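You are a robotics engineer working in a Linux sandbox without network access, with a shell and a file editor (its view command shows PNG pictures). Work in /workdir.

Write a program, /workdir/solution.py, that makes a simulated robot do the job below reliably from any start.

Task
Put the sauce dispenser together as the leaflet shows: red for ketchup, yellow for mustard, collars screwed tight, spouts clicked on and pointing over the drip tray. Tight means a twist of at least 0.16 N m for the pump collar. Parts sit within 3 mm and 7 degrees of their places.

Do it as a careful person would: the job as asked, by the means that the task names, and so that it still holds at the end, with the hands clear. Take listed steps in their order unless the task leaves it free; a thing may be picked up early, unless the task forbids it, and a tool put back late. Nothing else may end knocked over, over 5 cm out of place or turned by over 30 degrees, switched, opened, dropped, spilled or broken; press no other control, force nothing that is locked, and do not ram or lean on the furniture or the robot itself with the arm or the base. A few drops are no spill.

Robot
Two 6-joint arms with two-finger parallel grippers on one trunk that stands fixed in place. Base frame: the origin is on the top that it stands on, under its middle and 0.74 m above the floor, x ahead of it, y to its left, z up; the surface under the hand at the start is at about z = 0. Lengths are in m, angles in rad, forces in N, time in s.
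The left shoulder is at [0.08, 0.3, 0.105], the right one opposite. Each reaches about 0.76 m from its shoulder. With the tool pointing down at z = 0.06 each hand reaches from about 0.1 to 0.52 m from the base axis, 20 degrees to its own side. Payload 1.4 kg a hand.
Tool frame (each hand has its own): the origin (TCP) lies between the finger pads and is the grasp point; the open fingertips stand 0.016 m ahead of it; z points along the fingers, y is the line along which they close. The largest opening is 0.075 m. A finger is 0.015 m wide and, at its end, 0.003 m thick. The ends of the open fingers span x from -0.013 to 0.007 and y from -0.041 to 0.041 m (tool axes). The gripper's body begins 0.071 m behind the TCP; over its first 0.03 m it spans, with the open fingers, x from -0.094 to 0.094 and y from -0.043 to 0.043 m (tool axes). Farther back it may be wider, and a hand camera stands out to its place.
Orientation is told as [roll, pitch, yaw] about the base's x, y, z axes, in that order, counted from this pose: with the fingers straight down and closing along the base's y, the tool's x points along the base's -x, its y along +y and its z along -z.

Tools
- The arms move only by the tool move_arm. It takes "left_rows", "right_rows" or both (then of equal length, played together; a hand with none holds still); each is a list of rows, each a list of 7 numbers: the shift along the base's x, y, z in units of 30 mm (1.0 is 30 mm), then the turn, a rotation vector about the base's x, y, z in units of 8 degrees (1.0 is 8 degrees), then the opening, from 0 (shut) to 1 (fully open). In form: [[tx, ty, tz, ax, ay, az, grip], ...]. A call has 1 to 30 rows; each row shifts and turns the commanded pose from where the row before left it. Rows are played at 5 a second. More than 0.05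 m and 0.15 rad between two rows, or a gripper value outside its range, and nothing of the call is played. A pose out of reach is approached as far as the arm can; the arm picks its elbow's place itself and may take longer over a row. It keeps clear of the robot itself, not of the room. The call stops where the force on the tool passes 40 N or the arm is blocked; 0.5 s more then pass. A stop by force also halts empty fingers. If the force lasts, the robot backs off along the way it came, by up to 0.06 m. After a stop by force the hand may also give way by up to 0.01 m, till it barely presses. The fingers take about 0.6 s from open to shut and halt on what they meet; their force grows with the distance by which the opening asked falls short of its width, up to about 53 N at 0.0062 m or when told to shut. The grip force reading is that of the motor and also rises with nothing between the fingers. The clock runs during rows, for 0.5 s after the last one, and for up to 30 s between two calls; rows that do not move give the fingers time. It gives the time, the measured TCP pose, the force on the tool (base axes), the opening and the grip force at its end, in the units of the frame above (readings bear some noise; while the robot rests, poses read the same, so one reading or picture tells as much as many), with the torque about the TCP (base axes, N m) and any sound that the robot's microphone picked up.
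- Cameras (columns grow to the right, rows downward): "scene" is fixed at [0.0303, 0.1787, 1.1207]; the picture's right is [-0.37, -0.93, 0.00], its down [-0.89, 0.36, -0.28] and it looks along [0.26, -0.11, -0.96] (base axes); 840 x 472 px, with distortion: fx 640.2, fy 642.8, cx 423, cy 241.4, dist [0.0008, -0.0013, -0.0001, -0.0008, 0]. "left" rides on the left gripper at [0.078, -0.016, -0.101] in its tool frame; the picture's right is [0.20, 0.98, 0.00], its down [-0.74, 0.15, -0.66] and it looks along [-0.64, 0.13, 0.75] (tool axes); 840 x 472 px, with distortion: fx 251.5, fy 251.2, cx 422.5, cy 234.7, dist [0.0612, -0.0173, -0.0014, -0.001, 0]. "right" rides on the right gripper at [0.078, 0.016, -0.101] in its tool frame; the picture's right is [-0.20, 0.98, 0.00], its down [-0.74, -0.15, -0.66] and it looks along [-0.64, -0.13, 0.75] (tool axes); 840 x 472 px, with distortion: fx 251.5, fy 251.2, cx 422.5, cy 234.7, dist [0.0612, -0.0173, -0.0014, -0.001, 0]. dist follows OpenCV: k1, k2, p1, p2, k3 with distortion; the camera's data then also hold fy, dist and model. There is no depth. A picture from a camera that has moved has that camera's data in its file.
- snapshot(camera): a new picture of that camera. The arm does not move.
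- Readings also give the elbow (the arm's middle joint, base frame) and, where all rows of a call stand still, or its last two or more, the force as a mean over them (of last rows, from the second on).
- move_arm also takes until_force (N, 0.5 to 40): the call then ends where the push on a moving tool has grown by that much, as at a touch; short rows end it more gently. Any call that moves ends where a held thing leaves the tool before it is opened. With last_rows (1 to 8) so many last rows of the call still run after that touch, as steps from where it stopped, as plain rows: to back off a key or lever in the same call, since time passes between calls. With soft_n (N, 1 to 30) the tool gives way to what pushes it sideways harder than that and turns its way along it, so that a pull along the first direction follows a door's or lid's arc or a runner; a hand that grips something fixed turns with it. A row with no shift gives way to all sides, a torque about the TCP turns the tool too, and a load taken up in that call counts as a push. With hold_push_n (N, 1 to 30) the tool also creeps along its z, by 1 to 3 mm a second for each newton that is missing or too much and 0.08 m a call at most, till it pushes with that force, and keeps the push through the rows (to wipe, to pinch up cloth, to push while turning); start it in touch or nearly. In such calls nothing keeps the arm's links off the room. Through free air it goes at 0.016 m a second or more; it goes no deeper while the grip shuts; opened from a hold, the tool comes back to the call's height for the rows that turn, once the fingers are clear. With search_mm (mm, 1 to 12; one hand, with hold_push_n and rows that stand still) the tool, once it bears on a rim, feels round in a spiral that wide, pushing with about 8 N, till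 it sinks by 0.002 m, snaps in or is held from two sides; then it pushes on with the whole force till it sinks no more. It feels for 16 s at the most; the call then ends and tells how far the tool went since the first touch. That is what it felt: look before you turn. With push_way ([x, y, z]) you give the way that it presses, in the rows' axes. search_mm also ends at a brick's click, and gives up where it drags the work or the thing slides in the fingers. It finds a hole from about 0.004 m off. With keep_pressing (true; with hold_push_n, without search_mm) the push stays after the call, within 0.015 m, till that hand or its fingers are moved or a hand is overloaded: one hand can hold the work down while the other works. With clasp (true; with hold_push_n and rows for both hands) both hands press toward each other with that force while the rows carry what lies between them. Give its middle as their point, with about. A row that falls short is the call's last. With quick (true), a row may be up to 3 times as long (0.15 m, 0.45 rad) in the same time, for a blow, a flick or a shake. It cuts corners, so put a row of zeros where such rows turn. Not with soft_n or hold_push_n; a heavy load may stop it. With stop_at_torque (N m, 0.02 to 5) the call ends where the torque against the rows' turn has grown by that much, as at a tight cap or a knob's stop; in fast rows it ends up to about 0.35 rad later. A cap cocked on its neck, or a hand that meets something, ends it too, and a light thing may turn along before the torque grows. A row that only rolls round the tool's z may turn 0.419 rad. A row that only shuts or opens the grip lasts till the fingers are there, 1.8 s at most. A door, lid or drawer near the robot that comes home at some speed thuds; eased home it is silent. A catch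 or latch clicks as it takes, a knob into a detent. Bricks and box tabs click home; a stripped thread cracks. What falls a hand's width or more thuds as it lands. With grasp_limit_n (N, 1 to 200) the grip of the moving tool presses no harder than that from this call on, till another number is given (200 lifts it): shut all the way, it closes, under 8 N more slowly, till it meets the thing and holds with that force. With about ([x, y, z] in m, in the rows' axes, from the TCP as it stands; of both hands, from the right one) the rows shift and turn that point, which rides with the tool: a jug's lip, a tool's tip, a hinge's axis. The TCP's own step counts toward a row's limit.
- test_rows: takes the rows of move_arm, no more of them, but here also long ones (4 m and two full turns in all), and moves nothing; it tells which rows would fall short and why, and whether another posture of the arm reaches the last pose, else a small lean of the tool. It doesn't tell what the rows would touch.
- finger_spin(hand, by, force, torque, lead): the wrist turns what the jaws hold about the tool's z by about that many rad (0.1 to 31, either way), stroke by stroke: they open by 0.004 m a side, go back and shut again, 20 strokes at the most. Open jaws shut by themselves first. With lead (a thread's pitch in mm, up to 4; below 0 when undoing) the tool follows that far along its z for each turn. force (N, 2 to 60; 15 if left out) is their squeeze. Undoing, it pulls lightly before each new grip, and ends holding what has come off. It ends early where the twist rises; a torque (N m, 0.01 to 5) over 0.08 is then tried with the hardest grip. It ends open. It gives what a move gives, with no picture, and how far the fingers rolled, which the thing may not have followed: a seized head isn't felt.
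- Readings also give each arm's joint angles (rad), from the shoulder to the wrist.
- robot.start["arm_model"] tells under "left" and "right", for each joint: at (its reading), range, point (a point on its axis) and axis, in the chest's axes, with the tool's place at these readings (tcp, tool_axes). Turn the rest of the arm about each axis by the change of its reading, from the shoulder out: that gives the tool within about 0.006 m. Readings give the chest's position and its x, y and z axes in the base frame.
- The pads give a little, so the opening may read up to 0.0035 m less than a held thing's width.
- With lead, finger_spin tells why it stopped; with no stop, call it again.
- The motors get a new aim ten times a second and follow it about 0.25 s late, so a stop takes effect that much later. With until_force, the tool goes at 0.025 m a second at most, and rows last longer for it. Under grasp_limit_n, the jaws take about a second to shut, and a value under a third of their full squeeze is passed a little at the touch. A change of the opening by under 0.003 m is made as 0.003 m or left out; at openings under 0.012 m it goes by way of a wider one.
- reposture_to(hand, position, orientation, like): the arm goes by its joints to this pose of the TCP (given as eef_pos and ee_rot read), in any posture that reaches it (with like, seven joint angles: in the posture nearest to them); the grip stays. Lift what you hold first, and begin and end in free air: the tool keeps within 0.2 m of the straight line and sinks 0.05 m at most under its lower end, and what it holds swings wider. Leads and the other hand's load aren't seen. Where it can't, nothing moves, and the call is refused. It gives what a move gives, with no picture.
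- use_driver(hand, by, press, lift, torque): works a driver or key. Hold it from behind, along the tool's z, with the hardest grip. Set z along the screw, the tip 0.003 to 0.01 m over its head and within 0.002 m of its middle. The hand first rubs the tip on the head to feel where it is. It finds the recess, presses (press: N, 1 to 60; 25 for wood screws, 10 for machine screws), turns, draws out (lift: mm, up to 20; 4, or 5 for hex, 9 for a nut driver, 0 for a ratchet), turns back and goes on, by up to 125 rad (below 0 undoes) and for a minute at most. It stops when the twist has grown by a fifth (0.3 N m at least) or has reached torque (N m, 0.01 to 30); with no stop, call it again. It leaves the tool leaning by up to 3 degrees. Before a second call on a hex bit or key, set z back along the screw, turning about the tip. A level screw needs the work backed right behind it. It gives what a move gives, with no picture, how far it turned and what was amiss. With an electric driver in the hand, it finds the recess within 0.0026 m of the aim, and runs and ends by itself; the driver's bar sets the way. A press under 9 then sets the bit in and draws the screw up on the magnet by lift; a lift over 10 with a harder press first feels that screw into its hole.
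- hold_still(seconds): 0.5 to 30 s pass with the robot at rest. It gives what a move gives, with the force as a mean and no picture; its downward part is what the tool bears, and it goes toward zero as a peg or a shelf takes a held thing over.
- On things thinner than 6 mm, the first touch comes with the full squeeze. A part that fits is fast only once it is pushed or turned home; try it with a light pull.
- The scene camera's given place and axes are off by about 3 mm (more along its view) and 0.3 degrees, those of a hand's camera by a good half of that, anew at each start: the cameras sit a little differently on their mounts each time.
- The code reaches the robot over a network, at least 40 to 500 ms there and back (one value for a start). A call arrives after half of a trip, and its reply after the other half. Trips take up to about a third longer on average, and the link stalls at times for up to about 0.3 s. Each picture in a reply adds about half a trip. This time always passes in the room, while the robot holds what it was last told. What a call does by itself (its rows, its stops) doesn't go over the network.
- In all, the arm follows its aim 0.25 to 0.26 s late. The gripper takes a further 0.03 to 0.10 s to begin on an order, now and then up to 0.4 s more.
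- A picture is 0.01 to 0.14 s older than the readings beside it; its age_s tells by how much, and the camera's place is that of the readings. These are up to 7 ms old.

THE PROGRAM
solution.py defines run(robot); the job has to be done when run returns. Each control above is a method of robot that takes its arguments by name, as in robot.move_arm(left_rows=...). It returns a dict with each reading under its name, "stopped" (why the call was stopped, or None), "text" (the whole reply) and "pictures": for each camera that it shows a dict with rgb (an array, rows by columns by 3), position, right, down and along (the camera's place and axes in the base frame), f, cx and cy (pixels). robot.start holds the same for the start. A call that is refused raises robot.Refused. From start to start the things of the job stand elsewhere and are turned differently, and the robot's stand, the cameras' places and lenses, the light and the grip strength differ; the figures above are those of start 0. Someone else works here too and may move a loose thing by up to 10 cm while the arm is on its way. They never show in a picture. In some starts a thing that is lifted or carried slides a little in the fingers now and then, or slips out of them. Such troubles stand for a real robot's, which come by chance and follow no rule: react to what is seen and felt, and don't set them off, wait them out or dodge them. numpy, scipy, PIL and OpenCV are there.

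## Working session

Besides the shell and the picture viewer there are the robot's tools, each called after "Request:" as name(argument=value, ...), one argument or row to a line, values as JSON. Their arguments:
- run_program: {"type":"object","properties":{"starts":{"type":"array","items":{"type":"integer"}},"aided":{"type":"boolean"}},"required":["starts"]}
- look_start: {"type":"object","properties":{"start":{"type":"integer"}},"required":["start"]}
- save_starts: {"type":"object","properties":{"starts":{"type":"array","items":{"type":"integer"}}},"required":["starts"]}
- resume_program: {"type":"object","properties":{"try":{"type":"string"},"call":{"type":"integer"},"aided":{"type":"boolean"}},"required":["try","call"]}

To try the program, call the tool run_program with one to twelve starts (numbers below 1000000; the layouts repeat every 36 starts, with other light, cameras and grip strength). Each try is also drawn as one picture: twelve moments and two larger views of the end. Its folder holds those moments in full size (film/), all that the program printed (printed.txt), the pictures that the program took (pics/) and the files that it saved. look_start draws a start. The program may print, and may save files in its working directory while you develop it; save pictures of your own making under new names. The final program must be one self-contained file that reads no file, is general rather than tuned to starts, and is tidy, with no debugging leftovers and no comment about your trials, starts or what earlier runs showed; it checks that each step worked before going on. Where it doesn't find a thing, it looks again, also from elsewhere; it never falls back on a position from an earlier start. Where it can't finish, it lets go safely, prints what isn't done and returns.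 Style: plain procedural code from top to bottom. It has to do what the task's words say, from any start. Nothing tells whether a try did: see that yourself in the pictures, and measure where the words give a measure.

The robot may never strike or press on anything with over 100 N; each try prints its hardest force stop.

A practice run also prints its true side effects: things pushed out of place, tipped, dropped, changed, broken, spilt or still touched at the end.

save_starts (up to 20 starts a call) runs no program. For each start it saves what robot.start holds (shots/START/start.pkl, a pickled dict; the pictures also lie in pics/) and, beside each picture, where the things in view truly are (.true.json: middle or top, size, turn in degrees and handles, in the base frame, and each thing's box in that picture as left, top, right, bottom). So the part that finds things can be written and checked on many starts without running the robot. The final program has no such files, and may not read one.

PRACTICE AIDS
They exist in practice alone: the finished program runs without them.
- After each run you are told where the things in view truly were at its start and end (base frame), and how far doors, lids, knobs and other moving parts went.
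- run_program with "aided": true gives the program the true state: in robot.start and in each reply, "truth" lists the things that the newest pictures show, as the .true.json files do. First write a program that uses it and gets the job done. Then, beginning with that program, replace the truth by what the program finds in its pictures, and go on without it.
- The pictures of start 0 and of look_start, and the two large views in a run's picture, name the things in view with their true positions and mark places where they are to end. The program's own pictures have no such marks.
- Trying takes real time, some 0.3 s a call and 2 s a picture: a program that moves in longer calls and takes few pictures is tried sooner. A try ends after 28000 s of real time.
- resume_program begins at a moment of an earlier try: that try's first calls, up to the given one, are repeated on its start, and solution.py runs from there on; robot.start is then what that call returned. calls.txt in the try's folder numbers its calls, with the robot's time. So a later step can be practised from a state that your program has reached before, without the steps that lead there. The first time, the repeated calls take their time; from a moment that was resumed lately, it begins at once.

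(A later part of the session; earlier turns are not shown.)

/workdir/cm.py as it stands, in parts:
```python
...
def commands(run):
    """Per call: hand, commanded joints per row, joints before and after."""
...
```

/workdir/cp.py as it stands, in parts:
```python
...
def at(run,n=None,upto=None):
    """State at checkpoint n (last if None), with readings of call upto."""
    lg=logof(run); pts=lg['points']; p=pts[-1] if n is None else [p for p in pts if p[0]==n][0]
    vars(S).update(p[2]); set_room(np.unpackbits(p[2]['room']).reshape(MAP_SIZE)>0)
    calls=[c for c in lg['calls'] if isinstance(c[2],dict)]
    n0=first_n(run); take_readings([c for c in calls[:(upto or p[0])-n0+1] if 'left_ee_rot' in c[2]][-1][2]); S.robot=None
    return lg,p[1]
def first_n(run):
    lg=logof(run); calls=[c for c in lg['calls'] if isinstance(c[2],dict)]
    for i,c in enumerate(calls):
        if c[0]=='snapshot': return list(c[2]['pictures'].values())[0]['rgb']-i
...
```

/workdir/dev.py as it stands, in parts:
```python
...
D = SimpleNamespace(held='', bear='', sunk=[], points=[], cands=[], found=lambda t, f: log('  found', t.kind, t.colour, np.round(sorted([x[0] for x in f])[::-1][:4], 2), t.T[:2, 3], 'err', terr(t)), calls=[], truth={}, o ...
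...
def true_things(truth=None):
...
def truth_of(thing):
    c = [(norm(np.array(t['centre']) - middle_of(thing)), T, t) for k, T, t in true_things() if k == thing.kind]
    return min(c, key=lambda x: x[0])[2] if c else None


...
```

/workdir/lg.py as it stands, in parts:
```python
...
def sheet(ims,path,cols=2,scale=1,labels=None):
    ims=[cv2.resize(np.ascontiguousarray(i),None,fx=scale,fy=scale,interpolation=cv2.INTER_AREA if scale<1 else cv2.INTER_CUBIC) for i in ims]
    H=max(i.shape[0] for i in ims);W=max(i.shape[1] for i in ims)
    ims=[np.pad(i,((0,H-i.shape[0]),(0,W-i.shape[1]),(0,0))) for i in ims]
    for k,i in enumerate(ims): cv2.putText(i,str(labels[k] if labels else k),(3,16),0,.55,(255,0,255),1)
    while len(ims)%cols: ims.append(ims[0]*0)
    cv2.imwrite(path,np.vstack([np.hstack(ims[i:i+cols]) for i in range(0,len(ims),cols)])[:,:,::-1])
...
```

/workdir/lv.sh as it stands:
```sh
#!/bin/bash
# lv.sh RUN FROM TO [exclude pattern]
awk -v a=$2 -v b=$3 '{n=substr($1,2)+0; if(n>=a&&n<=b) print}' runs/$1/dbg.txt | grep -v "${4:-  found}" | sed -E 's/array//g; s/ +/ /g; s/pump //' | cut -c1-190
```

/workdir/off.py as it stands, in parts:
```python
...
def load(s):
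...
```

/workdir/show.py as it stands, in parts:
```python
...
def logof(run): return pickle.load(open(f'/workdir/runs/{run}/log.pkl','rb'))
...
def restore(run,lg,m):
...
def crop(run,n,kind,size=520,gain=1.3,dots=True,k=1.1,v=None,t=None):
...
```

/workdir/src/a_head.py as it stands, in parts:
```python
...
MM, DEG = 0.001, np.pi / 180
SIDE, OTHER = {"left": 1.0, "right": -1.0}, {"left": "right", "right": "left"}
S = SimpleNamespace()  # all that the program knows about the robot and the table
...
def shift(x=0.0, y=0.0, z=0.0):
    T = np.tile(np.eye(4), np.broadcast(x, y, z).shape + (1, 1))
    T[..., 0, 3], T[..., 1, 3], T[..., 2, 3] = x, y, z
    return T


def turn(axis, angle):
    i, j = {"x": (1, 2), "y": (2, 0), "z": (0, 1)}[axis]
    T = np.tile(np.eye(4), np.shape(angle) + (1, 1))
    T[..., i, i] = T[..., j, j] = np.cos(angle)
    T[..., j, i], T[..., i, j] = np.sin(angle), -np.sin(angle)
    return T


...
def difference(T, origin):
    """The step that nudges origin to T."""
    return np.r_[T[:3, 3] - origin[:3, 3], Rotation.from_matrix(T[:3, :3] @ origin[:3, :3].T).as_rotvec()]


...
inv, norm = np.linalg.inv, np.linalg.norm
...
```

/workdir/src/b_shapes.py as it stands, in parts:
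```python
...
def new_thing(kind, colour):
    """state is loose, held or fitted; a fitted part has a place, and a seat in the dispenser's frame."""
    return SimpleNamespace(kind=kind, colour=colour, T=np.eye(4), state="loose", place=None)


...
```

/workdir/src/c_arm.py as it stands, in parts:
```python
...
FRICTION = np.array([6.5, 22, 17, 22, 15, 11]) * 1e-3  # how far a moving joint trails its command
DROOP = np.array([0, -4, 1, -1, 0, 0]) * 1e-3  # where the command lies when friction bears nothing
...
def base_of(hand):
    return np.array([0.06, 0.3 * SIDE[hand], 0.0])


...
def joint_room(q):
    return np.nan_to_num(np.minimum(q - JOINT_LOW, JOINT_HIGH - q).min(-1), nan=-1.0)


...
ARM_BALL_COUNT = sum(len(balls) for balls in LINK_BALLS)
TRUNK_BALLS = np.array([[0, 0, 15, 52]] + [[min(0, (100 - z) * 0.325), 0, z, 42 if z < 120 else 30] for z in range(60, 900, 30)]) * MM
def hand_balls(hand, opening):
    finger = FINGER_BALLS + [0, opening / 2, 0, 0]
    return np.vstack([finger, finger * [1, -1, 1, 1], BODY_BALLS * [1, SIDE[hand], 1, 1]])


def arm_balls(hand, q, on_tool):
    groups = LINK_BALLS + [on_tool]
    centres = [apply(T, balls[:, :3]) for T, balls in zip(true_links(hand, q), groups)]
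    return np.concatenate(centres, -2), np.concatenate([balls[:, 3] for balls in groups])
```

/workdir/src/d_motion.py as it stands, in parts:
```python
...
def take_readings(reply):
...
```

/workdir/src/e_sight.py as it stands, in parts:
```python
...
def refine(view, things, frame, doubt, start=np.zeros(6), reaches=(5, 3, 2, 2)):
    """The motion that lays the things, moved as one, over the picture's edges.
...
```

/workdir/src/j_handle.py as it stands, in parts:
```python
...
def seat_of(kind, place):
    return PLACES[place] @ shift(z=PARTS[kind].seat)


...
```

View /workdir/v/a.png

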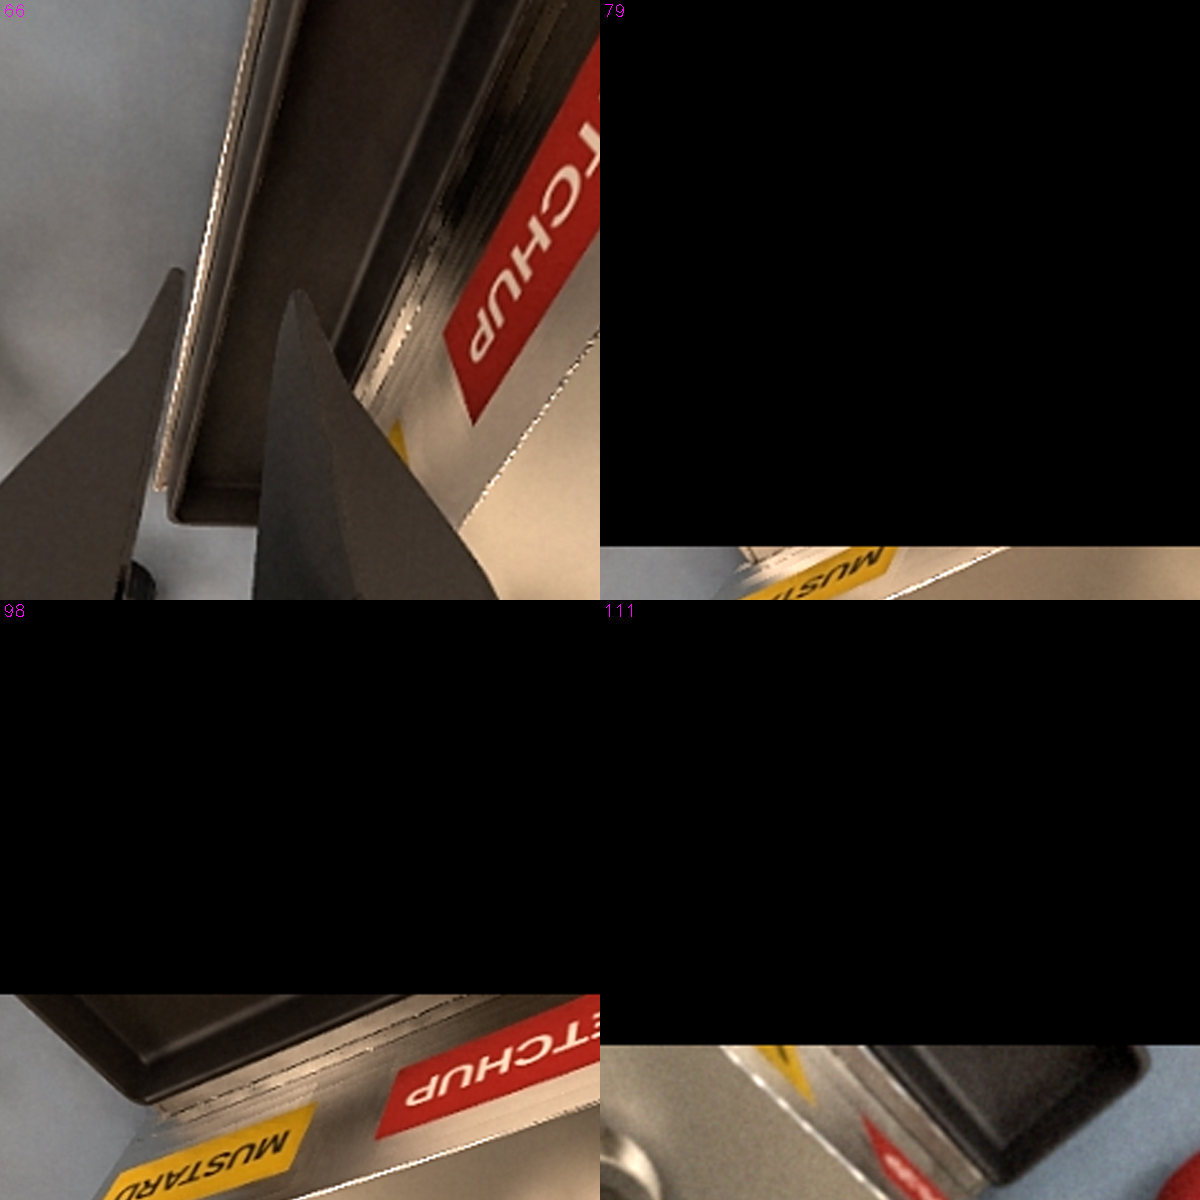

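```bash
cd /workdir && cat > t.py <<'E'
from cp import *
D.out=open('/dev/null','w'); np.set_printoptions(precision=2)
ims=[];labs=[]
for run in sorted(glob.glob('runs/01[6-9]*')+glob.glob('runs/02*')):
    run=run[5:]
    try: lg=logof(run)
    except Exception: continue
    for m in lg['views']:
        if m['tag']!='seated' or any(t.state=='fitted' for t in m['things']): continue
        v=restore(run,lg,m); t=[t for t in S.things if t.kind=='tray'][0]; seat=S.dispenser.T@seat_of('tray','front'); tr=truth_of(t)
        H=[seat]+[seat@shift(y=s*2*MM,z=3.6*MM)@turn('x',s*9*DEG) for s in(-1,1)]+[seat@shift(x=s*3*MM,z=3.5*MM)@turn('y',-s*2.1*DEG) for s in(-1,1)]+[seat@shift(z=7*MM)]
        r=[]
        for T in H:
            t.T=T; mo,ma=refine(v,[t],T,[1.5,1.5,.3,.3,.3,1],reaches=(4,3,2,2)); r.append(ma)
        t.T=seat; mo,ma=refine(v,[t],seat,[2,2,4,10,2,1],reaches=(7,5,3,2,2,2))
        print(run,m['n'],tr['centre'][2],tr['tilt'],tr['foot_top_z'],np.array(r),difference(mo@seat,seat)/[MM,MM,MM,DEG,DEG,DEG],round(ma,2))
E
python3 t.py
```

```text
017_start21 61 0.019 2 [0.004, 0.033] [0.75 0.49 0.69 0.95 0.71 0.75] [ 1.02  0.73  0.86  0.88 -3.12  0.37] 0.89
017_start21 90 0.015 0 [0.004, 0.026] [0.83 0.6  0.65 0.82 0.59 0.54] [-0.54  0.08 -0.16  0.5  -1.   -0.08] 0.87
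018_start21 61 0.019 2 [0.004, 0.033] [0.6  0.51 0.54 0.64 0.66 0.58] [ 0.16  0.8   0.69  0.63 -3.75  0.3 ] 0.87
018_start21 155 0.019 2 [0.004, 0.033] [0.62 0.55 0.57 0.64 0.5  0.62] [ 0.63  0.1  -0.68  0.19  1.7  -0.34] 0.65
019_start21 62 0.019 2 [0.004, 0.033] [0.71 0.48 0.65 0.78 0.69 0.6 ] [ 0.29  1.14  0.73  0.68 -2.62  0.25] 0.92
019_start4 76 0.015 0 [0.004, 0.026] [0.91 0.72 0.7  0.62 0.54 0.57] [-0.6   1.46 -2.48 -0.51  6.58  0.04] 0.84
021_start1 73 0.015 0 [0.004, 0.026] [0.74 0.42 0.63 0.67 0.44 0.37] [-1.91  0.91  0.74  2.28  1.25 -0.22] 0.71
021_start10 61 0.015 0 [0.004, 0.026] [0.78 0.47 0.54 0.49 0.8  0.66] [-0.66 -0.15 -0.68  1.3  -0.25  0.05] 0.75
021_start21 66 0.018 9 [0.004, 0.033] [0.68 0.69 0.82 0.61 0.38 0.52] [-1.28 -0.03 -0.04 -1.61  4.7  -0.07] 0.88
021_start5 88 0.015 0 [0.004, 0.026] [0.87 0.35 0.55 0.82 0.59 0.49] [-0.1   0.37 -0.33  0.4  -0.53 -0.01] 0.91
021_start6 82 0.015 0 [0.004, 0.026] [0.75 0.44 0.63 0.55 0.55 0.39] [-1.96  1.15  1.21 -0.03  0.66  0.04] 0.87
021_start8 74 0.015 0 [0.004, 0.026] [0.68 0.4  0.73 0.68 0.52 0.46] [-1.59  1.01  0.22 -0.19 -0.24  0.06] 0.84
021_start9 114 0.015 0 [0.004, 0.026] [0.82 0.51 0.73 0.62 0.49 0.52] [-0.91  0.68  1.36  0.88  1.28  0.04] 0.92
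```

```bash
cd /workdir && cat cm.py; cat > t.py <<'E'
from cm import *
np.set_printoptions(precision=0)
for run in ['021_start10','021_start8']:
    lg=logof(run); calls=[c for c in lg['calls'] if isinstance(c[2],dict)]; n0=first_n(run)
    for n,c in enumerate(calls):
        if c[0]=='reposture_to' or c[2].get('stopped'): print(n+n0,c[0][:4],c[1].get('hand') or [k[0] for k in c[1] if 'rows' in k],(c[2].get('stopped') or '')[:30],end='; ')
    print()
E
python3 t.py | cut -c1-1500
```

```text
from cp import *
def commands(run):
    """Per call: hand, commanded joints per row, joints before and after."""
    lg=logof(run); calls=[c for c in lg['calls'] if isinstance(c[2],dict)]; n0=first_n(run); out={}
    C={h:read_pose(calls[0][2],h) for h in SIDE}; Q={h:solve_joints(h,C[h]) for h in SIDE}
    for i,(name,kw,r) in enumerate(calls):
        if 'left_ee_rot' not in r: continue
        now={h:solve_joints(h,read_pose(r,h)) for h in SIDE}
        if name=='reposture_to':
            C[kw['hand']]=pose(kw['position'],Rotation.from_euler('xyz',kw['orientation']).as_matrix())@DOWN
        for h in SIDE:
            if name=='move_arm' and h+'_rows' in kw:
                Ts=[]
                for row in kw[h+'_rows']:
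                    C[h]=nudged(C[h],np.r_[np.array(row[:3])*.03,np.array(row[3:6])*8*DEG]); Ts.append(C[h])
                out[i+n0]=SimpleNamespace(hand=h,cmd=solve_joints(h,np.array(Ts)),q0=Q[h],q1=now[h],kw=kw,r=r)
                if r['stopped']: C[h]=read_pose(r,h)
        Q=now
    return out
1 repo left ; 3 repo right ; 
1 repo left ; 3 repo right ; 335 move ['r'] stopped in row 6 (right hand):; 337 repo right ; 1056 move ['l'] stopped in row 19 (left hand):; 1057 repo left ; 1135 repo right ; 
```

```bash
cd /workdir && cat > t.py <<'E'
from cm import *
np.set_printoptions(precision=0)
for run in ['021_start10','021_start21','021_start6','021_start9']:
    C=commands(run); print(run); k=0
    for n,c in C.items():
        if len(c.cmd)>=5:
            d=(c.q1+DROOP-c.cmd[-1]); 
            bad=(abs(d)>1.25*FRICTION+.004).any()
            if bad and k<9: k+=1; print('  ',n,c.hand[0],len(c.cmd),d*1e3,'room %.3f'%joint_room(c.cmd).min(),np.round(c.cmd[np.argmin(joint_room(c.cmd))],2).tolist(),c.r[c.hand+'_force'])
E
python3 t.py | cut -c1-150
```

```text
021_start10
   4 r 10 [ 16. -17.   3.   5.  -9.  -5.] room 0.160 [0.01, 0.35, 1.33, 1.38, 0.02, -0.02] [-1.6, -2.0, 0.6]
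   6 r 5 [23.  0.  3. -3. -4. -6.] room 0.332 [0.04, -0.77, 1.75, 1.2, -0.01, -0.0] [0.5, 0.0, 0.7]
   8 l 12 [-15.  -2.   3.  -0.  26.   7.] room 0.314 [1.01, -0.75, 1.73, 1.22, 0.02, -0.01] [0.1, 0.1, -0.1]
   9 r 11 [ 16.  -5.   2.  -6. -13.  -2.] room 0.314 [-1.01, -0.75, 1.73, 1.22, 0.02, 0.01] [-0.1, 0.1, 0.2]
   15 l 12 [  6.  -7.   2.  -3.   0. -18.] room 0.289 [-1.08, -0.25, 1.7, 1.25, -0.07, 0.81] [0.9, 0.6, 0.7]
   21 l 13 [ 17.  -8.   6.   3. -17. -12.] room 0.146 [-0.21, -0.4, 1.79, 1.39, 0.0, -0.01] [-1.1, 0.5, -1.5]
   32 r 14 [ 24. -16.  -3.  13.  -8.   3.] room 0.208 [0.38, -0.12, 1.6, 1.33, -0.01, -0.0] [-0.4, 0.6, -0.1]
   35 l 17 [ -2.   2.   3.   4.  -3. -19.] room 0.148 [-0.21, 0.73, 1.03, 1.39, 0.01, 1.69] [-2.5, 0.3, -1.0]
   43 l 23 [-10. -14.  32. -24.   8.  11.] room 0.219 [-0.2, 0.26, 1.47, 1.32, -0.02, 1.69] [-1.9, 0.7, -0.9]
021_start21
   8 l 12 [ 16. -14.  -3.  10.   8.  14.] room 0.336 [-0.07, -0.75, 1.75, 1.2, -0.01, -0.01] [-1.1, 0.8, -0.1]
   32 r 14 [ -7. -18.  -1.   8.  14.  18.] room 0.208 [0.38, -0.04, 1.51, 1.33, 0.0, -0.01] [0.4, 1.5, -0.1]
   61 l 30 [ 15. -33.  15. -12.  12.  -4.] room 0.489 [-0.88, 0.26, 1.91, 1.05, -0.05, -0.68] [-1.2, 3.8, 3.1]
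   100 l 14 [-23. -15.   0.  -5.  37.  30.] room 0.314 [0.91, -0.78, 1.77, 1.22, 0.01, 0.01] [0.4, -2.0, -0.2]
   176 r 19 [ 13. -13.   1.   2.  11.   7.] room 0.314 [-0.91, -0.78, 1.77, 1.22, 0.01, 0.01] [0.2, 0.4, -0.3]
   178 l 12 [  9.   4.  -0.   7.  -8. -18.] room 0.370 [0.77, -0.73, 1.81, 1.16, 0.06, 0.08] [1.9, -1.2, -0.6]
   528 l 17 [  8.   9. -10.   5.  -8. -18.] room 0.507 [-1.11, -0.15, 2.15, 1.03, 0.06, 0.32] [1.2, -1.1, 1.2]
   885 l 17 [ 12.  10.  -2.   2. -11.  -4.] room 0.540 [-0.46, -0.17, 1.69, 1.0, -0.22, -0.3] [-0.6, 0.7, -1.7]
   1035 r 23 [ 27. -16.   1.   3. -27. -11.] room 0.314 [-0.91, -0.78, 1.77, 1.22, -0.02, -0.0] [0.5, 1.3, -1.1]
021_start6
   8 l 11 [-20. -15.   1.   1.   6.  -5.] room 0.314 [1.01, -0.78, 1.75, 1.22, 0.0, -0.01] [0.6, -1.1, 0.6]
   9 r 12 [-16. -14.  -2.   3.  -0.  15.] room 0.334 [0.08, -0.75, 1.75, 1.2, 0.0, -0.0] [1.3, 1.1, -1.2]
   11 l 17 [-5. -1. -2.  5. -3. 18.] room 0.107 [-0.95, -0.66, 1.81, 1.43, -0.01, 0.01] [0.5, -0.5, 0.2]
   19 l 9 [-31. -26.   9. -17.  35.  25.] room 0.096 [-0.4, -0.81, 1.69, 1.44, -0.42, 0.17] [-1.3, -1.8, -0.4]
   21 l 14 [-12.   3.  -1.   2.   7.  12.] room 0.170 [-0.35, -0.79, 1.71, 1.36, -0.34, 0.16] [-0.1, 1.5, 0.9]
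   153 r 17 [ 13. -30.  58. -34. -19. -11.] room 0.367 [-0.82, -0.66, 1.7, 1.17, -0.0, 0.03] [-2.8, 0.0, -0.6]
   158 r 6 [ 10. -31.  23. -29. -26.  -5.] room 0.573 [0.31, 0.63, 1.29, 0.96, 0.04, 0.23] [0.6, 0.8, 1.4]
   167 r 6 [  2. -13.  49. -24.   0.   0.] room 0.515 [0.33, 0.54, 1.31, 1.02, 0.01, 0.23] [2.8, 0.3, -0.6]
   173 r 6 [ 13. -23.  26. -15. -33.  -4.] room 0.930 [0.22, 0.33, 1.77, 0.6, 0.02, 0.07] [-2.0, -1.1, 0.1]
021_start9
   8 l 11 [-12. -16.   0. -19. -12. -13.] room 0.336 [1.01, -0.78, 1.75, 1.2, 0.0, -0.01] [-0.6, -0.2, -1.0]
   168 r 11 [-16.   2.   6. -12.  28.  12.] room 0.336 [0.16, -0.73, 1.73, 1.2, 0.02, 0.01] [1.1, -1.7, 0.5]
   171 r 12 [  3. -14.   2.   1. -24. -10.] room 0.314 [-1.01, -0.75, 1.73, 1.22, -0.01, -0.01] [0.7, 1.3, -0.4]
   182 r 12 [ 17.  -2.   2.   1. -39. -24.] room 0.314 [-1.01, -0.73, 1.73, 1.22, -0.01, -0.01] [1.7, 0.3, 0.5]
   193 l 16 [ 24. -11.  -6.  11. -17. -12.] room 0.104 [1.52, -0.12, 1.39, 1.43, -0.01, 0.03] [-0.5, 0.7, 0.4]
   197 r 12 [ 10.  -2.   1.   4. -26.  -7.] room 0.314 [-1.01, -0.73, 1.75, 1.22, -0.01, 0.0] [1.8, -0.5, 0.7]
   205 r 12 [14.  1.  2. -8. -1. -4.] room 0.333 [-0.93, -0.76, 1.75, 1.2, -0.02, -0.01] [1.1, -1.4, 0.0]
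   227 l 11 [ 2.  4.  6. -5. 23. -4.] room 0.042 [0.01, -0.08, 1.38, 1.49, 0.01, 0.07] [-0.6, 0.1, -1.3]
```

```bash
cd /workdir && cat > t.py <<'E'
from cm import *
np.set_printoptions(precision=0)
C=commands('021_start10')
for n in list(range(813,824))+list(range(829,858)):
    if n in C:
        c=C[n]; print(n,c.hand[0],len(c.cmd),'first',(c.cmd[0]-DROOP-c.q0)*1e3,'want',(c.cmd[-1]-DROOP-c.q0)*1e3,'got',(c.q1-c.q0)*1e3, np.round(c.q1,2).tolist() if len(c.cmd)>3 else '')
E
python3 t.py | cut -c1-170 | sed 's/\.  */ /g; s/  */ /g'
```

```text
815 l 2 first [-6 6 5 -9 -1 2.] want [-6 6 5 -9 -1 2.] got [-1 -2 4 -3 0 1.] 
816 l 18 first [ 0 -31 -0 0 -0 -0.] want [1010 27 379 -617 -7 21.] got [1027 33 352 -598 -6 -2.] [0.3, 0.58, 1.22, 0.9, -0.01, 0.01]
818 l 4 first [-20 -44 67 -48 -0 28.] want [-19 -32 71 -38 0 24.] got [ -6 -8 47 -19 0 1.] [0.3, 0.57, 1.27, 0.88, -0.01, 0.01]
819 l 2 first [ 0 -42 -0 40 -65 55.] want [ 0 -9 -0 4 -30 16.] got [ 4 -1 -1 15 -27 7.] 
820 l 2 first [ 0 -46 -0 -41 -57 49.] want [ 0 -10 -0 -9 -19 11.] got [ 0 2 -7 2 -17 4.] 
821 l 6 first [-12 39 33 -64 28 14.] want [ -17 62 46 -137 44 11.] got [ -8 63 24 -120 36 1.] [0.29, 0.63, 1.28, 0.78, -0.02, 0.02]
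823 l 3 first [-13 29 38 -48 22 20.] want [ -7 7 21 -26 7 9.] got [ 2 1 -0 -8 0 -0.] 
829 l 2 first [ -0 -9 23 -18 1 6.] want [ -0 -9 23 -18 1 6.] got [ 0 -1 -0 -1 -0 -0.] 
830 l 5 first [ 0 -27 -67 77 -0 -0.] want [ 0 -6 -129 135 -0 -0.] got [ 1 3 -160 159 -0 -1.] [0.3, 0.68, 1.07, 0.99, -0.04, 0.03]
832 l 23 first [ 0 -31 -0 0 -0 -0.] want [-1273 -538 140 405 -16 -29.] got [-1261 -527 152 420 -19 -42.] [-0.96, 0.16, 1.22, 1.41, 
834 l 2 first [ -2 -0 -1 -57 -55 46.] want [ -2 -0 -1 -17 -15 8.] got [ 8 -0 -0 -8 -17 0.] 
835 l 2 first [-23 0 -0 -53 -0 41.] want [-9 0 -0 -9 -0 2.] got [ 0 -0 1 -5 -1 0.] 
836 l 2 first [-27 0 -0 -51 -0 40.] want [-9 0 -0 -5 -0 2.] got [-1 -1 1 -2 1 -1.] 
837 l 2 first [ 0 0 -0 -52 -53 43.] want [ 0 0 -0 -3 -15 4.] got [ 8 3 -4 0 -16 -1.] 
838 l 2 first [-30 0 -0 0 -0 -0.] want [-8 0 -0 0 -0 -0.] got [0 0 0 0 0 0.] 
839 l 2 first [-31 0 -0 0 -0 -0.] want [-8 0 -0 0 -0 -0.] got [-2 -1 1 2 -1 -2.] 
840 l 5 first [ -16 -58 124 -105 31 18.] want [ -23 -77 241 -193 38 16.] got [ -10 -82 241 -179 31 3.] [-0.96, 0.07, 1.46, 1.21, -0.07, 
842 l 2 first [ -3 53 -3 -53 2 71.] want [-3 11 -3 -2 2 33.] got [ 2 12 -3 -3 0 17.] 
843 l 2 first [ 0 45 -0 -52 -0 68.] want [ 0 4 -0 -2 -0 30.] got [ 9 5 1 -1 -2 14.] 
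844 l 2 first [ 0 0 -0 -54 -64 -0.] want [ 0 0 -0 -3 -27 -0.] got [ 5 0 0 -3 -23 -3.] 
845 l 2 first [ 0 0 -0 0 -0 68.] want [ 0 0 -0 0 -0 30.] got [ 5 -0 1 -1 1 14.] 
847 l 2 first [-2 1 -3 3 1 70.] want [-2 1 -3 3 1 32.] got [ 2 -0 0 0 1 19.] 
848 l 2 first [ 0 0 -0 0 -0 68.] want [ 0 0 -0 0 -0 30.] got [ 3 0 -1 1 -0 15.] 
849 l 2 first [ 0 0 -0 0 -0 68.] want [ 0 0 -0 0 -0 30.] got [ 2 -0 0 -0 1 17.] 
850 l 2 first [ 0 0 -0 0 -52 -0.] want [ 0 0 -0 0 -11 -0.] got [ 3 0 -0 0 -12 -1.] 
852 l 2 first [-2 44 -2 3 2 45.] want [-2 4 -2 3 2 7.] got [ 3 3 0 1 -0 0.] 
853 l 2 first [ 0 0 -0 0 -0 63.] want [ 0 0 -0 0 -0 25.] got [ 4 -2 1 -1 -0 9.] 
854 l 2 first [ 0 0 -0 0 -51 -0.] want [ 0 0 -0 0 -11 -0.] got [ 3 2 -3 2 -13 -1.] 
855 l 2 first [ 0 0 -0 0 -0 46.] want [ 0 0 -0 0 -0 8.] got [ 3 -1 2 -1 -0 -0.] 
857 l 2 first [-1 1 -2 1 -0 59.] want [-1 1 -2 1 -0 21.] got [ 2 -0 0 -0 -1 7.] 
```

```bash
cd /workdir && cat off.py; cat > t.py <<'E'
from off import *
D.out=open('/dev/null','w')
for s in range(36):
    vs,tr=load(s); out=[]
    for k,T,x in true_things():
        d=min(norm(T[:2,3]-base_of(h)[:2]) for h in SIDE)
        if d>.6 or d<.17: out.append(f"{k}({T[0,3]:.2f},{T[1,3]:.2f},{x['yaw']:.0f}) {d:.3f}")
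    n=sum(k!='rest' for k,_,_ in true_things())
    if out: print(s,n,*out)
E
python3 t.py; grep -h "slipped\|left the tool" runs/0{16,17,18,19,20,21}*/dbg.txt | wc -l;  grep "slipped\|left the tool" runs/0{16,17,18,19,20,21}*/dbg.txt | cut -c1-120
```

```text
from show import *
import json
def load(s):
    st=pickle.load(open(f'/workdir/shots/{s}/start.pkl','rb')); begin(RS(st))
    tr={c:json.load(open(f'/workdir/shots/{s}/pics/000_{c}.true.json'))['things'] for c in ('scene','left','right')}
    allt={(t['name'],tuple(t['centre'])):t for c in tr for t in tr[c]}
    D.truth=list(allt.values())
    vs={}
    for c in tr: vs[c]=view_of(c,st['pictures'][c]); vs[c].rgb=st['pictures'][c]['rgb']
    return vs,tr
2 14 plunger(0.15,0.42,174) 0.146
3 14 tray(0.70,0.24,-137) 0.638 plunger(0.78,0.18,106) 0.731 collar(0.72,0.39,-127) 0.666
6 14 plunger(0.15,0.21,-164) 0.125
7 14 tray(0.78,0.31,-37) 0.719 collar(0.63,0.50,103) 0.606
8 14 spout(0.16,0.26,6) 0.111
12 14 plunger(0.11,-0.20,-47) 0.116 collar(0.83,0.36,-65) 0.770 spout(0.05,-0.13,-54) 0.170
17 14 spring(0.20,0.33,39) 0.139
18 14 spout(0.22,0.29,132) 0.156
20 14 tray(0.21,0.33,-63) 0.148
21 14 collar(0.14,0.42,-161) 0.143
23 14 spring(0.12,0.17,-154) 0.140
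24 14 spout(0.20,0.36,-82) 0.150
25 14 tray(0.78,0.19,162) 0.732 spout(0.59,0.01,-129) 0.602
33 14 collar(0.16,0.37,-172) 0.120
34 14 ball(0.14,0.17,154) 0.154 spring(0.11,0.46,108) 0.166 spring(0.19,0.20,-116) 0.165
35 14 spring(0.20,0.20,-134) 0.166
27
runs/019_start21/dbg.txt:[550 749s]   NOTE move_arm stopped in row 21 (left hand): the held thing left the tool; the com
runs/019_start21/dbg.txt:[562 772s]   NOTE move_arm stopped in row 23 (left hand): the held thing left the tool; the com
runs/019_start21/dbg.txt:[572 793s]   NOTE move_arm stopped in row 20 (left hand): the held thing left the tool; the com
runs/019_start21/dbg.txt:[582 814s]   NOTE move_arm stopped in row 15 (left hand): the held thing left the tool; the com
runs/019_start21/dbg.txt:[592 833s]   NOTE move_arm stopped in row 15 (left hand): the held thing left the tool; the com
runs/019_start21/dbg.txt:[603 853s]   NOTE move_arm stopped in row 16 (left hand): the held thing left the tool; the com
runs/019_start21/dbg.txt:[613 873s]   NOTE move_arm stopped in row 15 (left hand): the held thing left the tool; the com
runs/019_start21/dbg.txt:[623 893s]   NOTE move_arm stopped in row 15 (left hand): the held thing left the tool; the com
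runs/019_start21/dbg.txt:[633 912s]   NOTE move_arm stopped in row 15 (left hand): the held thing left the tool; the com
runs/019_start21/dbg.txt:[651 941s]   NOTE move_arm stopped in row 15 (left hand): the held thing left the tool; the com
runs/019_start21/dbg.txt:[662 962s]   NOTE move_arm stopped in row 21 (left hand): the held thing left the tool; the com
runs/019_start21/dbg.txt:[672 982s]   NOTE move_arm stopped in row 21 (left hand): the held thing left the tool; the com
runs/019_start21/dbg.txt:[682 1002s]   NOTE move_arm stopped in row 25 (left hand): the held thing left the tool; the co
runs/019_start21/dbg.txt:[692 1023s]   NOTE move_arm stopped in row 15 (left hand): the held thing left the tool; the co
runs/019_start21/dbg.txt:[702 1042s]   NOTE move_arm stopped in row 21 (left hand): the held thing left the tool; the co
runs/019_start21/dbg.txt:[712 1062s]   NOTE move_arm stopped in row 13 (left hand): the held thing left the tool; the co
runs/019_start21/dbg.txt:[723 1082s]   NOTE move_arm stopped in row 15 (left hand): the held thing left the tool; the co
runs/019_start21/dbg.txt:[724 1086s]   NOTE reposture_to stopped (left hand): the held thing left the tool; the commande
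runs/019_start4/dbg.txt:[329 385s]   NOTE move_arm stopped in row 5 (left hand): the held thing left the tool; the comma
runs/019_start4/dbg.txt:[329 386s] SETBACK the spring slipped out of the fingers
runs/020_start21/dbg.txt:[846 1222s]   NOTE move_arm stopped in row 4 (left hand): the held thing left the tool; the com
runs/021_start6/dbg.txt:[42 76s]   NOTE move_arm stopped in row 5 (left hand): the held thing left the tool; the command
runs/021_start6/dbg.txt:[42 78s] SETBACK the tray slipped out of the fingers
runs/021_start8/dbg.txt:[335 411s]   NOTE move_arm stopped in row 6 (right hand): the held thing left the tool; the comm
runs/021_start8/dbg.txt:[1056 1375s]   NOTE move_arm stopped in row 19 (left hand): the held thing left the tool; the co
runs/021_start9/dbg.txt:[162 304s]   NOTE move_arm stopped in row 5 (left hand): the held thing left the tool; the comma
runs/021_start9/dbg.txt:[162 306s] SETBACK the barrel slipped out of the fingers
```

```bash
cd /workdir && ./lv.sh 021_start8 325 362 | cut -c1-200; ./lv.sh 021_start9 152 177 | cut -c1-200; python3 - <<'E'
from cp import *
for run,k,a in (('021_start8','pump spring',330),('021_start9','pump barrel',160),('019_start4','pump spring',325)):
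    lg=logof(run); n0=first_n(run); calls=[c for c in lg['calls'] if isinstance(c[2],dict)]
    for n in range(a,a+30):
        if n-n0<len(calls) and calls[n-n0][0]=='snapshot' : print(run,n,[(t['centre'],t['tilt'],t['yaw'],t['foot_top_z']) for t in calls[n-n0][2]['truth'] if t['name']==k]); 
        if n>a+12: break
E
```

```text
[325 401s] loose spring 0.58 0.65 [-1.365 2.322 0. ] err [-3.4 4.3 -0. ]
[328 404s] loose spring 0.59 0.48 [0.11 1.458 0. ] err [-3.3 5.8 -0. ]
[331 408s] miss [-0.046 0.705 0.751]
[334 411s] lifted 25.1 held 0.52 0.59 [ 0.19 0.094 0.012 1.628 -0.552 -0.031] err [-3. 5.6 -0.6]
[335 411s] NOTE move_arm stopped in row 6 (right hand): the held thing left the tool; the commanded pose is now the measured one heard: thud | stopped in row 6 (right hand): the held thing l
[335 413s] SETBACK no free way for the arm
[339 417s] PICK spring right 1.63 tilt 35 35 at [ 0.227 -0.052] to [0.225 0.028 0.108]
[342 421s] loose spring 0.41 0.55 [-1.927 3.889 0. ] err [-2.9 3.9 -0. ]
[345 424s] loose spring 0.31 0.54 [-2.372 3.566 0. ] err [-5.3 7.5 -0. ]
[346 425s] miss [0.332 0.454 0.704]
[349 428s] slid? 0.5 0.58 [ 0.292 -0.444 -0.334 -1.345 -0.124 0.005]
[349 428s] lifted 24.7 held 0.47 0.50 [ 0.246 0.556 -0.065 -1.511 -0.151 0.003] err [-4.5 6.3 -1.3]
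[351 432s] high bear 0.66 [-0.127 -0.187 1.713 0.227 0.35 -0.27 ] held 0.56 0.62 [ 0.422 0.003 0.18 -1.133 1.259 -0.03 ] rel (([ 2.5, 3.4, -2.4]), 2) aim [0. 0. 0.]
[356 436s] lined 1 2 0.6 bear 0.71 [-0.329 -0.105 1.906 0.016 0.504 -0.023] held 0.56 0.62 [ 0.422 0.003 0.18 -1.133 1.259 -0.03 ] rel (([ 2. , 2.7, -1.7]), 2)
[360 440s] sunk False [163.5, 163.2, 163.0] [ 0.083 0.34 -1.218] [ 0.292 -0.013 -1.218]
[362 442s] high bear 0.71 [-0.548 -0.081 1.833 0.029 0.494 0.023] held 0.51 0.56 [ 0.418 0.121 -0.076 -0.929 0.936 -0.028] rel (([ 1.7, 3.2, -2.5]), 2) aim [-0.966 -0.638 -0.279]
[152 287s] PICK barrel left 1.71 tilt 35 35 at [0.528 0.084] to [0.396 0.1 0.031]
[155 293s] loose barrel 0.37 0.88 [-2.084 0.183 0. ] err [-0.2 -0.7 -0.5]
[157 296s] loose barrel 0.29 0.87 [-0.158 -1.008 0. ] err [-0.4 -1.7 -0.5]
[160 302s] miss [ 0.55 0.201 -0.642]
[162 304s] NOTE move_arm stopped in row 5 (left hand): the held thing left the tool; the commanded pose is now the measured one stopped in row 5 (left hand): the held thing left the tool; th
[162 306s] SETBACK the barrel slipped out of the fingers
[172 327s] PICK barrel left 1.54 tilt 24 24 at [0.505 0.089] to [0.396 0.1 0.031]
[175 334s] loose barrel 0.14 0.38 [-20.585 7.828 0. ] err [-66.3 -26.3 27.5]
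[176 334s] SETBACK the barrel is no longer where it was
021_start8 334 [([0.201, -0.081, 0.054], 0, -141.0, [0.034, 0.074])]
021_start8 339 [([0.344, 0.021, 0.075], 0, -155.0, [0.055, 0.095]), ([0.228, -0.052, 0.02], 0, -138.0, [0.0, 0.04])]
021_start8 342 [([0.344, 0.021, 0.075], 0, -155.0, [0.055, 0.095]), ([0.228, -0.052, 0.02], 0, -138.0, [0.0, 0.04])]
021_start9 166 [([0.278, 0.072, 0.078], 0, -168.0, [0.029, 0.126]), ([0.551, 0.123, 0.021], 86, -43.0, [-0.012, 0.055])]
021_start9 169 [([0.278, 0.072, 0.078], 0, -168.0, [0.029, 0.126]), ([0.551, 0.123, 0.021], 86, -43.0, [-0.012, 0.055])]
021_start9 172 [([0.278, 0.072, 0.078], 0, -168.0, [0.029, 0.126]), ([0.551, 0.123, 0.021], 86, -43.0, [-0.012, 0.055])]
019_start4 325 [([0.412, 0.237, 0.02], 0, -104.0, [0.0, 0.04]), ([0.554, -0.049, 0.02], 0, 123.0, [0.0, 0.04])]
019_start4 333 [([0.44, 0.212, 0.013], 90, -134.0, [-0.005, 0.032]), ([0.554, -0.049, 0.02], 0, 123.0, [0.0, 0.04])]
019_start4 337 [([0.44, 0.212, 0.013], 90, -134.0, [-0.005, 0.032]), ([0.554, -0.049, 0.02], 0, 123.0, [0.0, 0.04])]
```

```bash
cd /workdir && for f in runs/019_start21 runs/021_start{8,10,21}; do grep -B4 "DONE collar" $f/dbg.txt | grep "lowered\|seated" | sed -E 's/ +/ /g' | cut -c1-230; done; grep -h "lowered" runs/021*/dbg.txt | sed -E 's/ +/ /g; s/.*lowered//' | tr '\n' ';' | cut -c1-2200
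```

```text
[434 535s] lowered [-2.433 -0.235 5.19 ] [2.1, 0.1, 5.0]
[437 538s] seated 0.76 [ 0.303 0.104 9.285 -0.186 0.196 -0. ] bear 0.80 [-1.263 -0.148 0.441 0.166 -0.096 -0.066] ('pump collar', [0.35, 0.128, 0.121], 124.0, 0, [0.101, 0.141])
[765 869s] lowered [-1.597 -0.315 1.252] [-0.2, 0.8, 0.7]
[768 872s] seated 0.71 [ 0.719 0.182 8.946 -0.24 0.355 -0. ] bear 0.75 [-2.768 0.694 0.347 0.116 -0.009 0.102] ('pump collar', [0.346, 0.02, 0.121], 6.0, 0, [0.101, 0.141])
[956 1178s] lowered [-0.122 0.212 3.543] [-0.3, 0.1, -0.5]
[959 1180s] seated 0.68 [ 0.075 -0.346 9.194 -0.239 0.004 0. ] bear 0.79 [-0.773 -1.559 0.624 -0.035 -0.086 -0.178] ('pump collar', [0.226, 0.027, 0.121], -148.0, 0, [0.101, 0.141])
[646 849s] lowered [-0.918 -0.811 1.502] [0.7, 0.8, -0.3]
[649 852s] seated 0.76 [-0.31 0.145 9.199 -0.208 0.079 0. ] bear 0.83 [-1.182 0.17 -0.616 0.121 0.21 -0.061] ('pump collar', [0.364, 0.02, 0.121], -67.0, 0, [0.101, 0.141])
[995 1374s] lowered [0.561 3.642 5.836] [1.5, -2.7, 5.9]
[998 1378s] seated 0.67 [ 1.192 0.242 11.102 -8.484 3.649 0. ] bear 0.81 [ 0.729 -0.345 0.985 -0.218 0.06 0.05 ] ('pump collar', [0.245, 0.022, 0.128], -20.0, 15, [0.1, 0.155])
[1093 1126s] lowered [-0.989 3.108 5.407] [1.6, 0.0, 4.4]
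[1096 1130s] seated 0.7 [ 1.202 0.454 14.412 -7.036 -0.144 0. ] bear 0.77 [-0.127 -0.424 -2.372 -0.228 -0.221 -0.141] ('pump collar', [0.349, 0.131, 0.128], 125.0, 10, [0.101, 0.155])
 [-0.451 -1.364 0.119] [-0.4, -0.7, -0.4]; [-0.867 -0.139 -1.079] [0.2, -1.6, 0.5]; [ 0.071 -0.168 -2.072] [0.0, 1.5, -0.9]; [-1.478 -0.876 -1.815] [0.8, 0.0, -0.2]; [-0.031 1.066 -1.1 ] [0.5, -0.4, 1.3]; [ 0.582 -0.478 -1.111] [0.3, -0.1, 0.5]; [ 0.509 -1.459 -1.962] [0.0, 0.3, -0.4]; [ 0.681 0.235 -0.533] [1.8, -1.2, 1.1]; [ 0.344 -1.102 0.849] [0.8, 0.7, 1.0]; [-1.579 -0.766 -1.062] [1.8, 0.9, 1.1]; [-0.392 1.403 -0.597] [-0.2, -0.7, 2.0]; [-0.918 -0.811 1.502] [0.7, 0.8, -0.3]; [0.561 3.642 5.836] [1.5, -2.7, 5.9]; [-1.035 0.651 -0.805] [1.5, -0.2, -0.3]; [-0.783 -0.345 -2.15 ] [0.3, 0.6, -0.8]; [ 0.699 -0.362 -0.279] [-0.9, 0.2, -0.9]; [-0.908 -0.731 0.766] [1.0, 1.4, -1.6]; [-0.694 0.174 0.35 ] [-0.4, 0.8, -0.5]; [-1.135 1.441 0.196] [1.3, -2.3, 1.1]; [-0.206 -0.424 -1.111] [1.2, 1.7, 0.4]; [-1.238 2.41 0.654] [1.6, -1.0, 0.3]; [-0.989 3.108 5.407] [1.6, 0.0, 4.4]; [-0.986 -0.096 1.298] [2.5, -0.9, 0.2]; [-0.574 -0.004 -2.866] [0.6, 0.5, -0.4]; [-2.111 -2.577 -7.718] [1.4, 1.8, 0.5]; [-0.313 0.803 -0.798] [0.7, -1.2, 0.3]; [-1.132 1.331 -0.733] [0.3, -0.6, -0.1]; [-2.596 1.931 1.006] [0.6, -1.1, 0.3]; [ 0.347 -0.321 -0.57 ] [0.1, 1.8, 0.3]; [-1.159 0.773 0.424] [0.4, -1.3, 1.1]; [-0.32 -0.609 -1.78 ] [0.5, 1.2, 0.0]; [-0.375 -1.081 -1.097] [2.3, 1.9, 0.0]; [-1.834 0.622 -2.826] [1.1, -0.2, 0.5]; [-0.988 -0.62 0.913] [0.4, 1.6, 0.1]; [-0.867 -0.012 -1.189] [1.8, 3.0, 2.9]; [-0.358 0.657 1.652] [-0.5, -1.3, 0.7]; [-1.597 -0.315 1.252] [-0.2, 0.8, 0.7]; [-0.122 0.212 3.543] [-0.3, 0.1, -0.5]; [-0.877 0.041 -1.6 ] [0.0, -0.7, -1.3];
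```

```bash
cd /workdir && grep -n "body" runs/021_start8/dbg.txt | cut -c1-420 | head -4; ./lv.sh 021_start8 1070 1180 | cut -c1-150 | head -30; cat > t.py <<'E'
from off import *
D.out=open('/dev/null','w')
for s in range(36):
    vs,tr=load(s); T=true_things(); r=[x for k,_,x in T if k=='rest']
    b=[x for k,_,x in T if k=='ball']
    if any(x['centre'][2]>.011 for x in b) or not r or len(b)<2: print(s,[(x['centre'],x['yaw']) for x in r],[x['centre'] for x in b])
E
python3 t.py
```

```text
301:[1133 1493s]   NOTE move_arm None right hand out of reach, approached as far as the arm can: row 7 (row 7: the arm would meet the robot's body; short by 0.004 m and 0.035 rad)
[1072 1405s] collar 0.65 0.9 bear 0.71 ('collar', [0.226, 0.027, 0.112], -163.0, 0, [0.092, 0.132])
[1072 1405s] DONE tighten yellow
[1073 1405s] PICK spout right 1.74 tilt 35 35 at [0.162 0.259] to [ 0.28 -0.28 0. ]
[1078 1420s] loose spout 0.56 0.41 [-0.709 9.638 -0. ] err [-1.1 13.3 -0. -0.4]
[1081 1423s] NOTE move_arm None right hand out of reach, approached as far as the arm can: row 3 (row 3: the arm would meet the other arm; short by 0.
[1082 1424s] loose spout 0.6 0.58 [-2.352 -6.593 0. ] err [-4. 6.7 -0. -1.3]
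[1088 1433s] miss [ 2.515 13.394 -13.855]
[1088 1433s] SETBACK the hand can't get to the spout
[1091 1436s] PICK spout right 2.08 tilt 35 35 at [0.159 0.262] to [ 0.28 -0.2 0. ]
[1094 1443s] loose spout 0.57 0.61 [-2.211 6.095 0. ] err [-5.9 12.8 -0. -0.8]
[1102 1454s] loose spout 0.54 0.45 [-2.636 -1.885 0. ] err [-8.3 10.9 -0. -0.4]
[1108 1462s] miss [ 2.018 15.889 -13.212]
[1108 1462s] SETBACK the hand can't get to the spout
[1111 1465s] PICK spout right 2.02 tilt 35 35 at [0.154 0.266] to [ 0.28 -0.2 0. ]
[1114 1471s] loose spout 0.59 0.43 [3.586 1.082 0. ] err [-4.8 12. -0. -0.5]
[1121 1480s] NOTE move_arm None right hand out of reach, approached as far as the arm can: row 6 (row 6: the arm would meet the other arm; short by 0.
[1122 1481s] loose spout 0.58 0.38 [-1.98 -2.817 0. ] err [-6.7 9.2 -0. -0.3]
[1123 1481s] NOTE move_arm None right hand out of reach, approached as far as the arm can: row 2 (row 2: the arm would meet the other arm; short by 0.
[1124 1482s] NOTE move_arm None right hand out of reach, approached as far as the arm can: row 2 (row 2: the arm would meet the other arm; short by 0.
[1125 1484s] NOTE move_arm None right hand out of reach, approached as far as the arm can: row 2 (row 2: the arm would meet the other arm; short by 0.
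[1126 1484s] NOTE move_arm None right hand out of reach, approached as far as the arm can: row 2 (row 2: the arm would meet the other arm; short by 0.
[1127 1486s] NOTE move_arm None right hand out of reach, approached as far as the arm can: row 3 (row 3: the arm would meet the other arm; short by 0.
[1128 1487s] NOTE move_arm None right hand out of reach, approached as far as the arm can: row 3 (row 3: the arm would meet the other arm; short by 0.
[1128 1488s] miss [ 6.296 27.946 -0.117]
[1128 1488s] SETBACK the hand can't get to the spout
[1131 1491s] PICK spout right 1.98 tilt 35 35 at [0.156 0.265] to [ 0.36 -0.28 0. ]
[1133 1493s] NOTE move_arm None right hand out of reach, approached as far as the arm can: row 7 (row 7: the arm would meet the robot's body; short by
[1133 1495s] SETBACK no free way for the arm
[1137 1499s] PICK spout right 2.45 tilt 35 35 at [0.156 0.265] to [ 0.2 -0.12 0. ]
[1140 1504s] loose spout 0.59 0.53 [2.582 3.599 0. ] err [-4.3 12.8 -0. -0.6]
2 [] [[0.385, -0.064, 0.01], [0.28, 0.135, 0.01]]
20 [([0.453, -0.081, 0.007], -69.0)] [[0.486, -0.112, 0.024], [0.543, -0.257, 0.01]]
35 [([0.471, -0.157, 0.007], -89.0)] [[0.479, -0.2, 0.024], [0.531, -0.137, 0.01]]
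```

```bash
cd /workdir && cat > t.py <<'E'
from off import *
D.out=open('/dev/null','w'); ims=[]
for s in (20,35,0):
    vs,tr=load(s); T=[T for k,T,x in true_things() if k=='rest'][0]; t=new_thing('rest',None); t.T=T
    for c in ('scene','right'): ims.append(crop(None,0,0,400,1.2,False,1.4,v=vs[c],t=t))
sheet(ims,'v/a.png',3,1,['20','20','35','35','0','0'])
E
python3 t.py; cat > t3.py <<'E'
from cm import *
lg,_=at('021_start8'); C=commands('021_start8')
for n in (1081,1121,1123,1127,1133):
    c=C[n]; take_readings(c.r); S.slack={h:np.eye(4) for h in SIDE}
    a=arm_balls('right',S.q['right'],hand_balls('right',S.opening['right'])); b=arm_balls('left',S.q['left'],hand_balls('left',.075))
    g=norm(a[0][:,None]-b[0],axis=2)-a[1][:,None]-b[1]; i,j=np.unravel_index(g.argmin(),g.shape)
    g2=norm(a[0][2:,None]-TRUNK_BALLS[:,:3],axis=2)-a[1][2:,None]-TRUNK_BALLS[:,3]; k,l=np.unravel_index(g2.argmin(),g2.shape)
    print(n,S.q['right'].round(2),S.q['left'].round(2),round(g.min()/MM),i-ARM_BALL_COUNT,j,a[0][i],'trunk',round(g2.min()/MM),k+2,l,c.r['text'].split('\n')[-1][-60:])
E
python3 t3.py
```

```text
1081 [ 1.38  0.78  1.15  0.62 -0.03  0.02] [ 0.9  -0.76  1.75  1.21  0.    0.01] 16 11 1 [0.115 0.266 0.123] trunk 89 6 7 st axes: [[1.0, 0.0, 0.0], [0.0, 1.0, 0.0], [0.0, 0.0, 1.0]]
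1121 [1.34 0.79 1.13 0.67 0.2  0.35] [ 0.9  -0.76  1.75  1.21  0.01  0.01] 27 11 1 [0.11  0.247 0.122] trunk 95 6 7 st axes: [[1.0, 0.0, 0.0], [0.0, 1.0, 0.0], [0.0, 0.0, 1.0]]
1123 [1.34 0.78 1.13 0.65 0.19 0.34] [ 0.9  -0.76  1.75  1.21  0.01  0.01] 23 11 1 [0.109 0.251 0.124] trunk 94 6 7 st axes: [[1.0, 0.0, 0.0], [0.0, 1.0, 0.0], [0.0, 0.0, 1.0]]
1127 [1.34 0.78 1.19 0.65 0.19 0.33] [ 0.9  -0.76  1.75  1.21  0.01  0.01] 27 11 1 [0.106 0.242 0.106] trunk 94 6 7 st axes: [[1.0, 0.0, 0.0], [0.0, 1.0, 0.0], [0.0, 0.0, 1.0]]
1133 [ 1.43  0.65  1.31  0.75 -0.14 -0.31] [ 0.9  -0.76  1.75  1.21  0.    0.01] 36 11 2 [0.102 0.231 0.125] trunk 48 49 2 st axes: [[1.0, 0.0, 0.0], [0.0, 1.0, 0.0], [0.0, 0.0, 1.0]]
```

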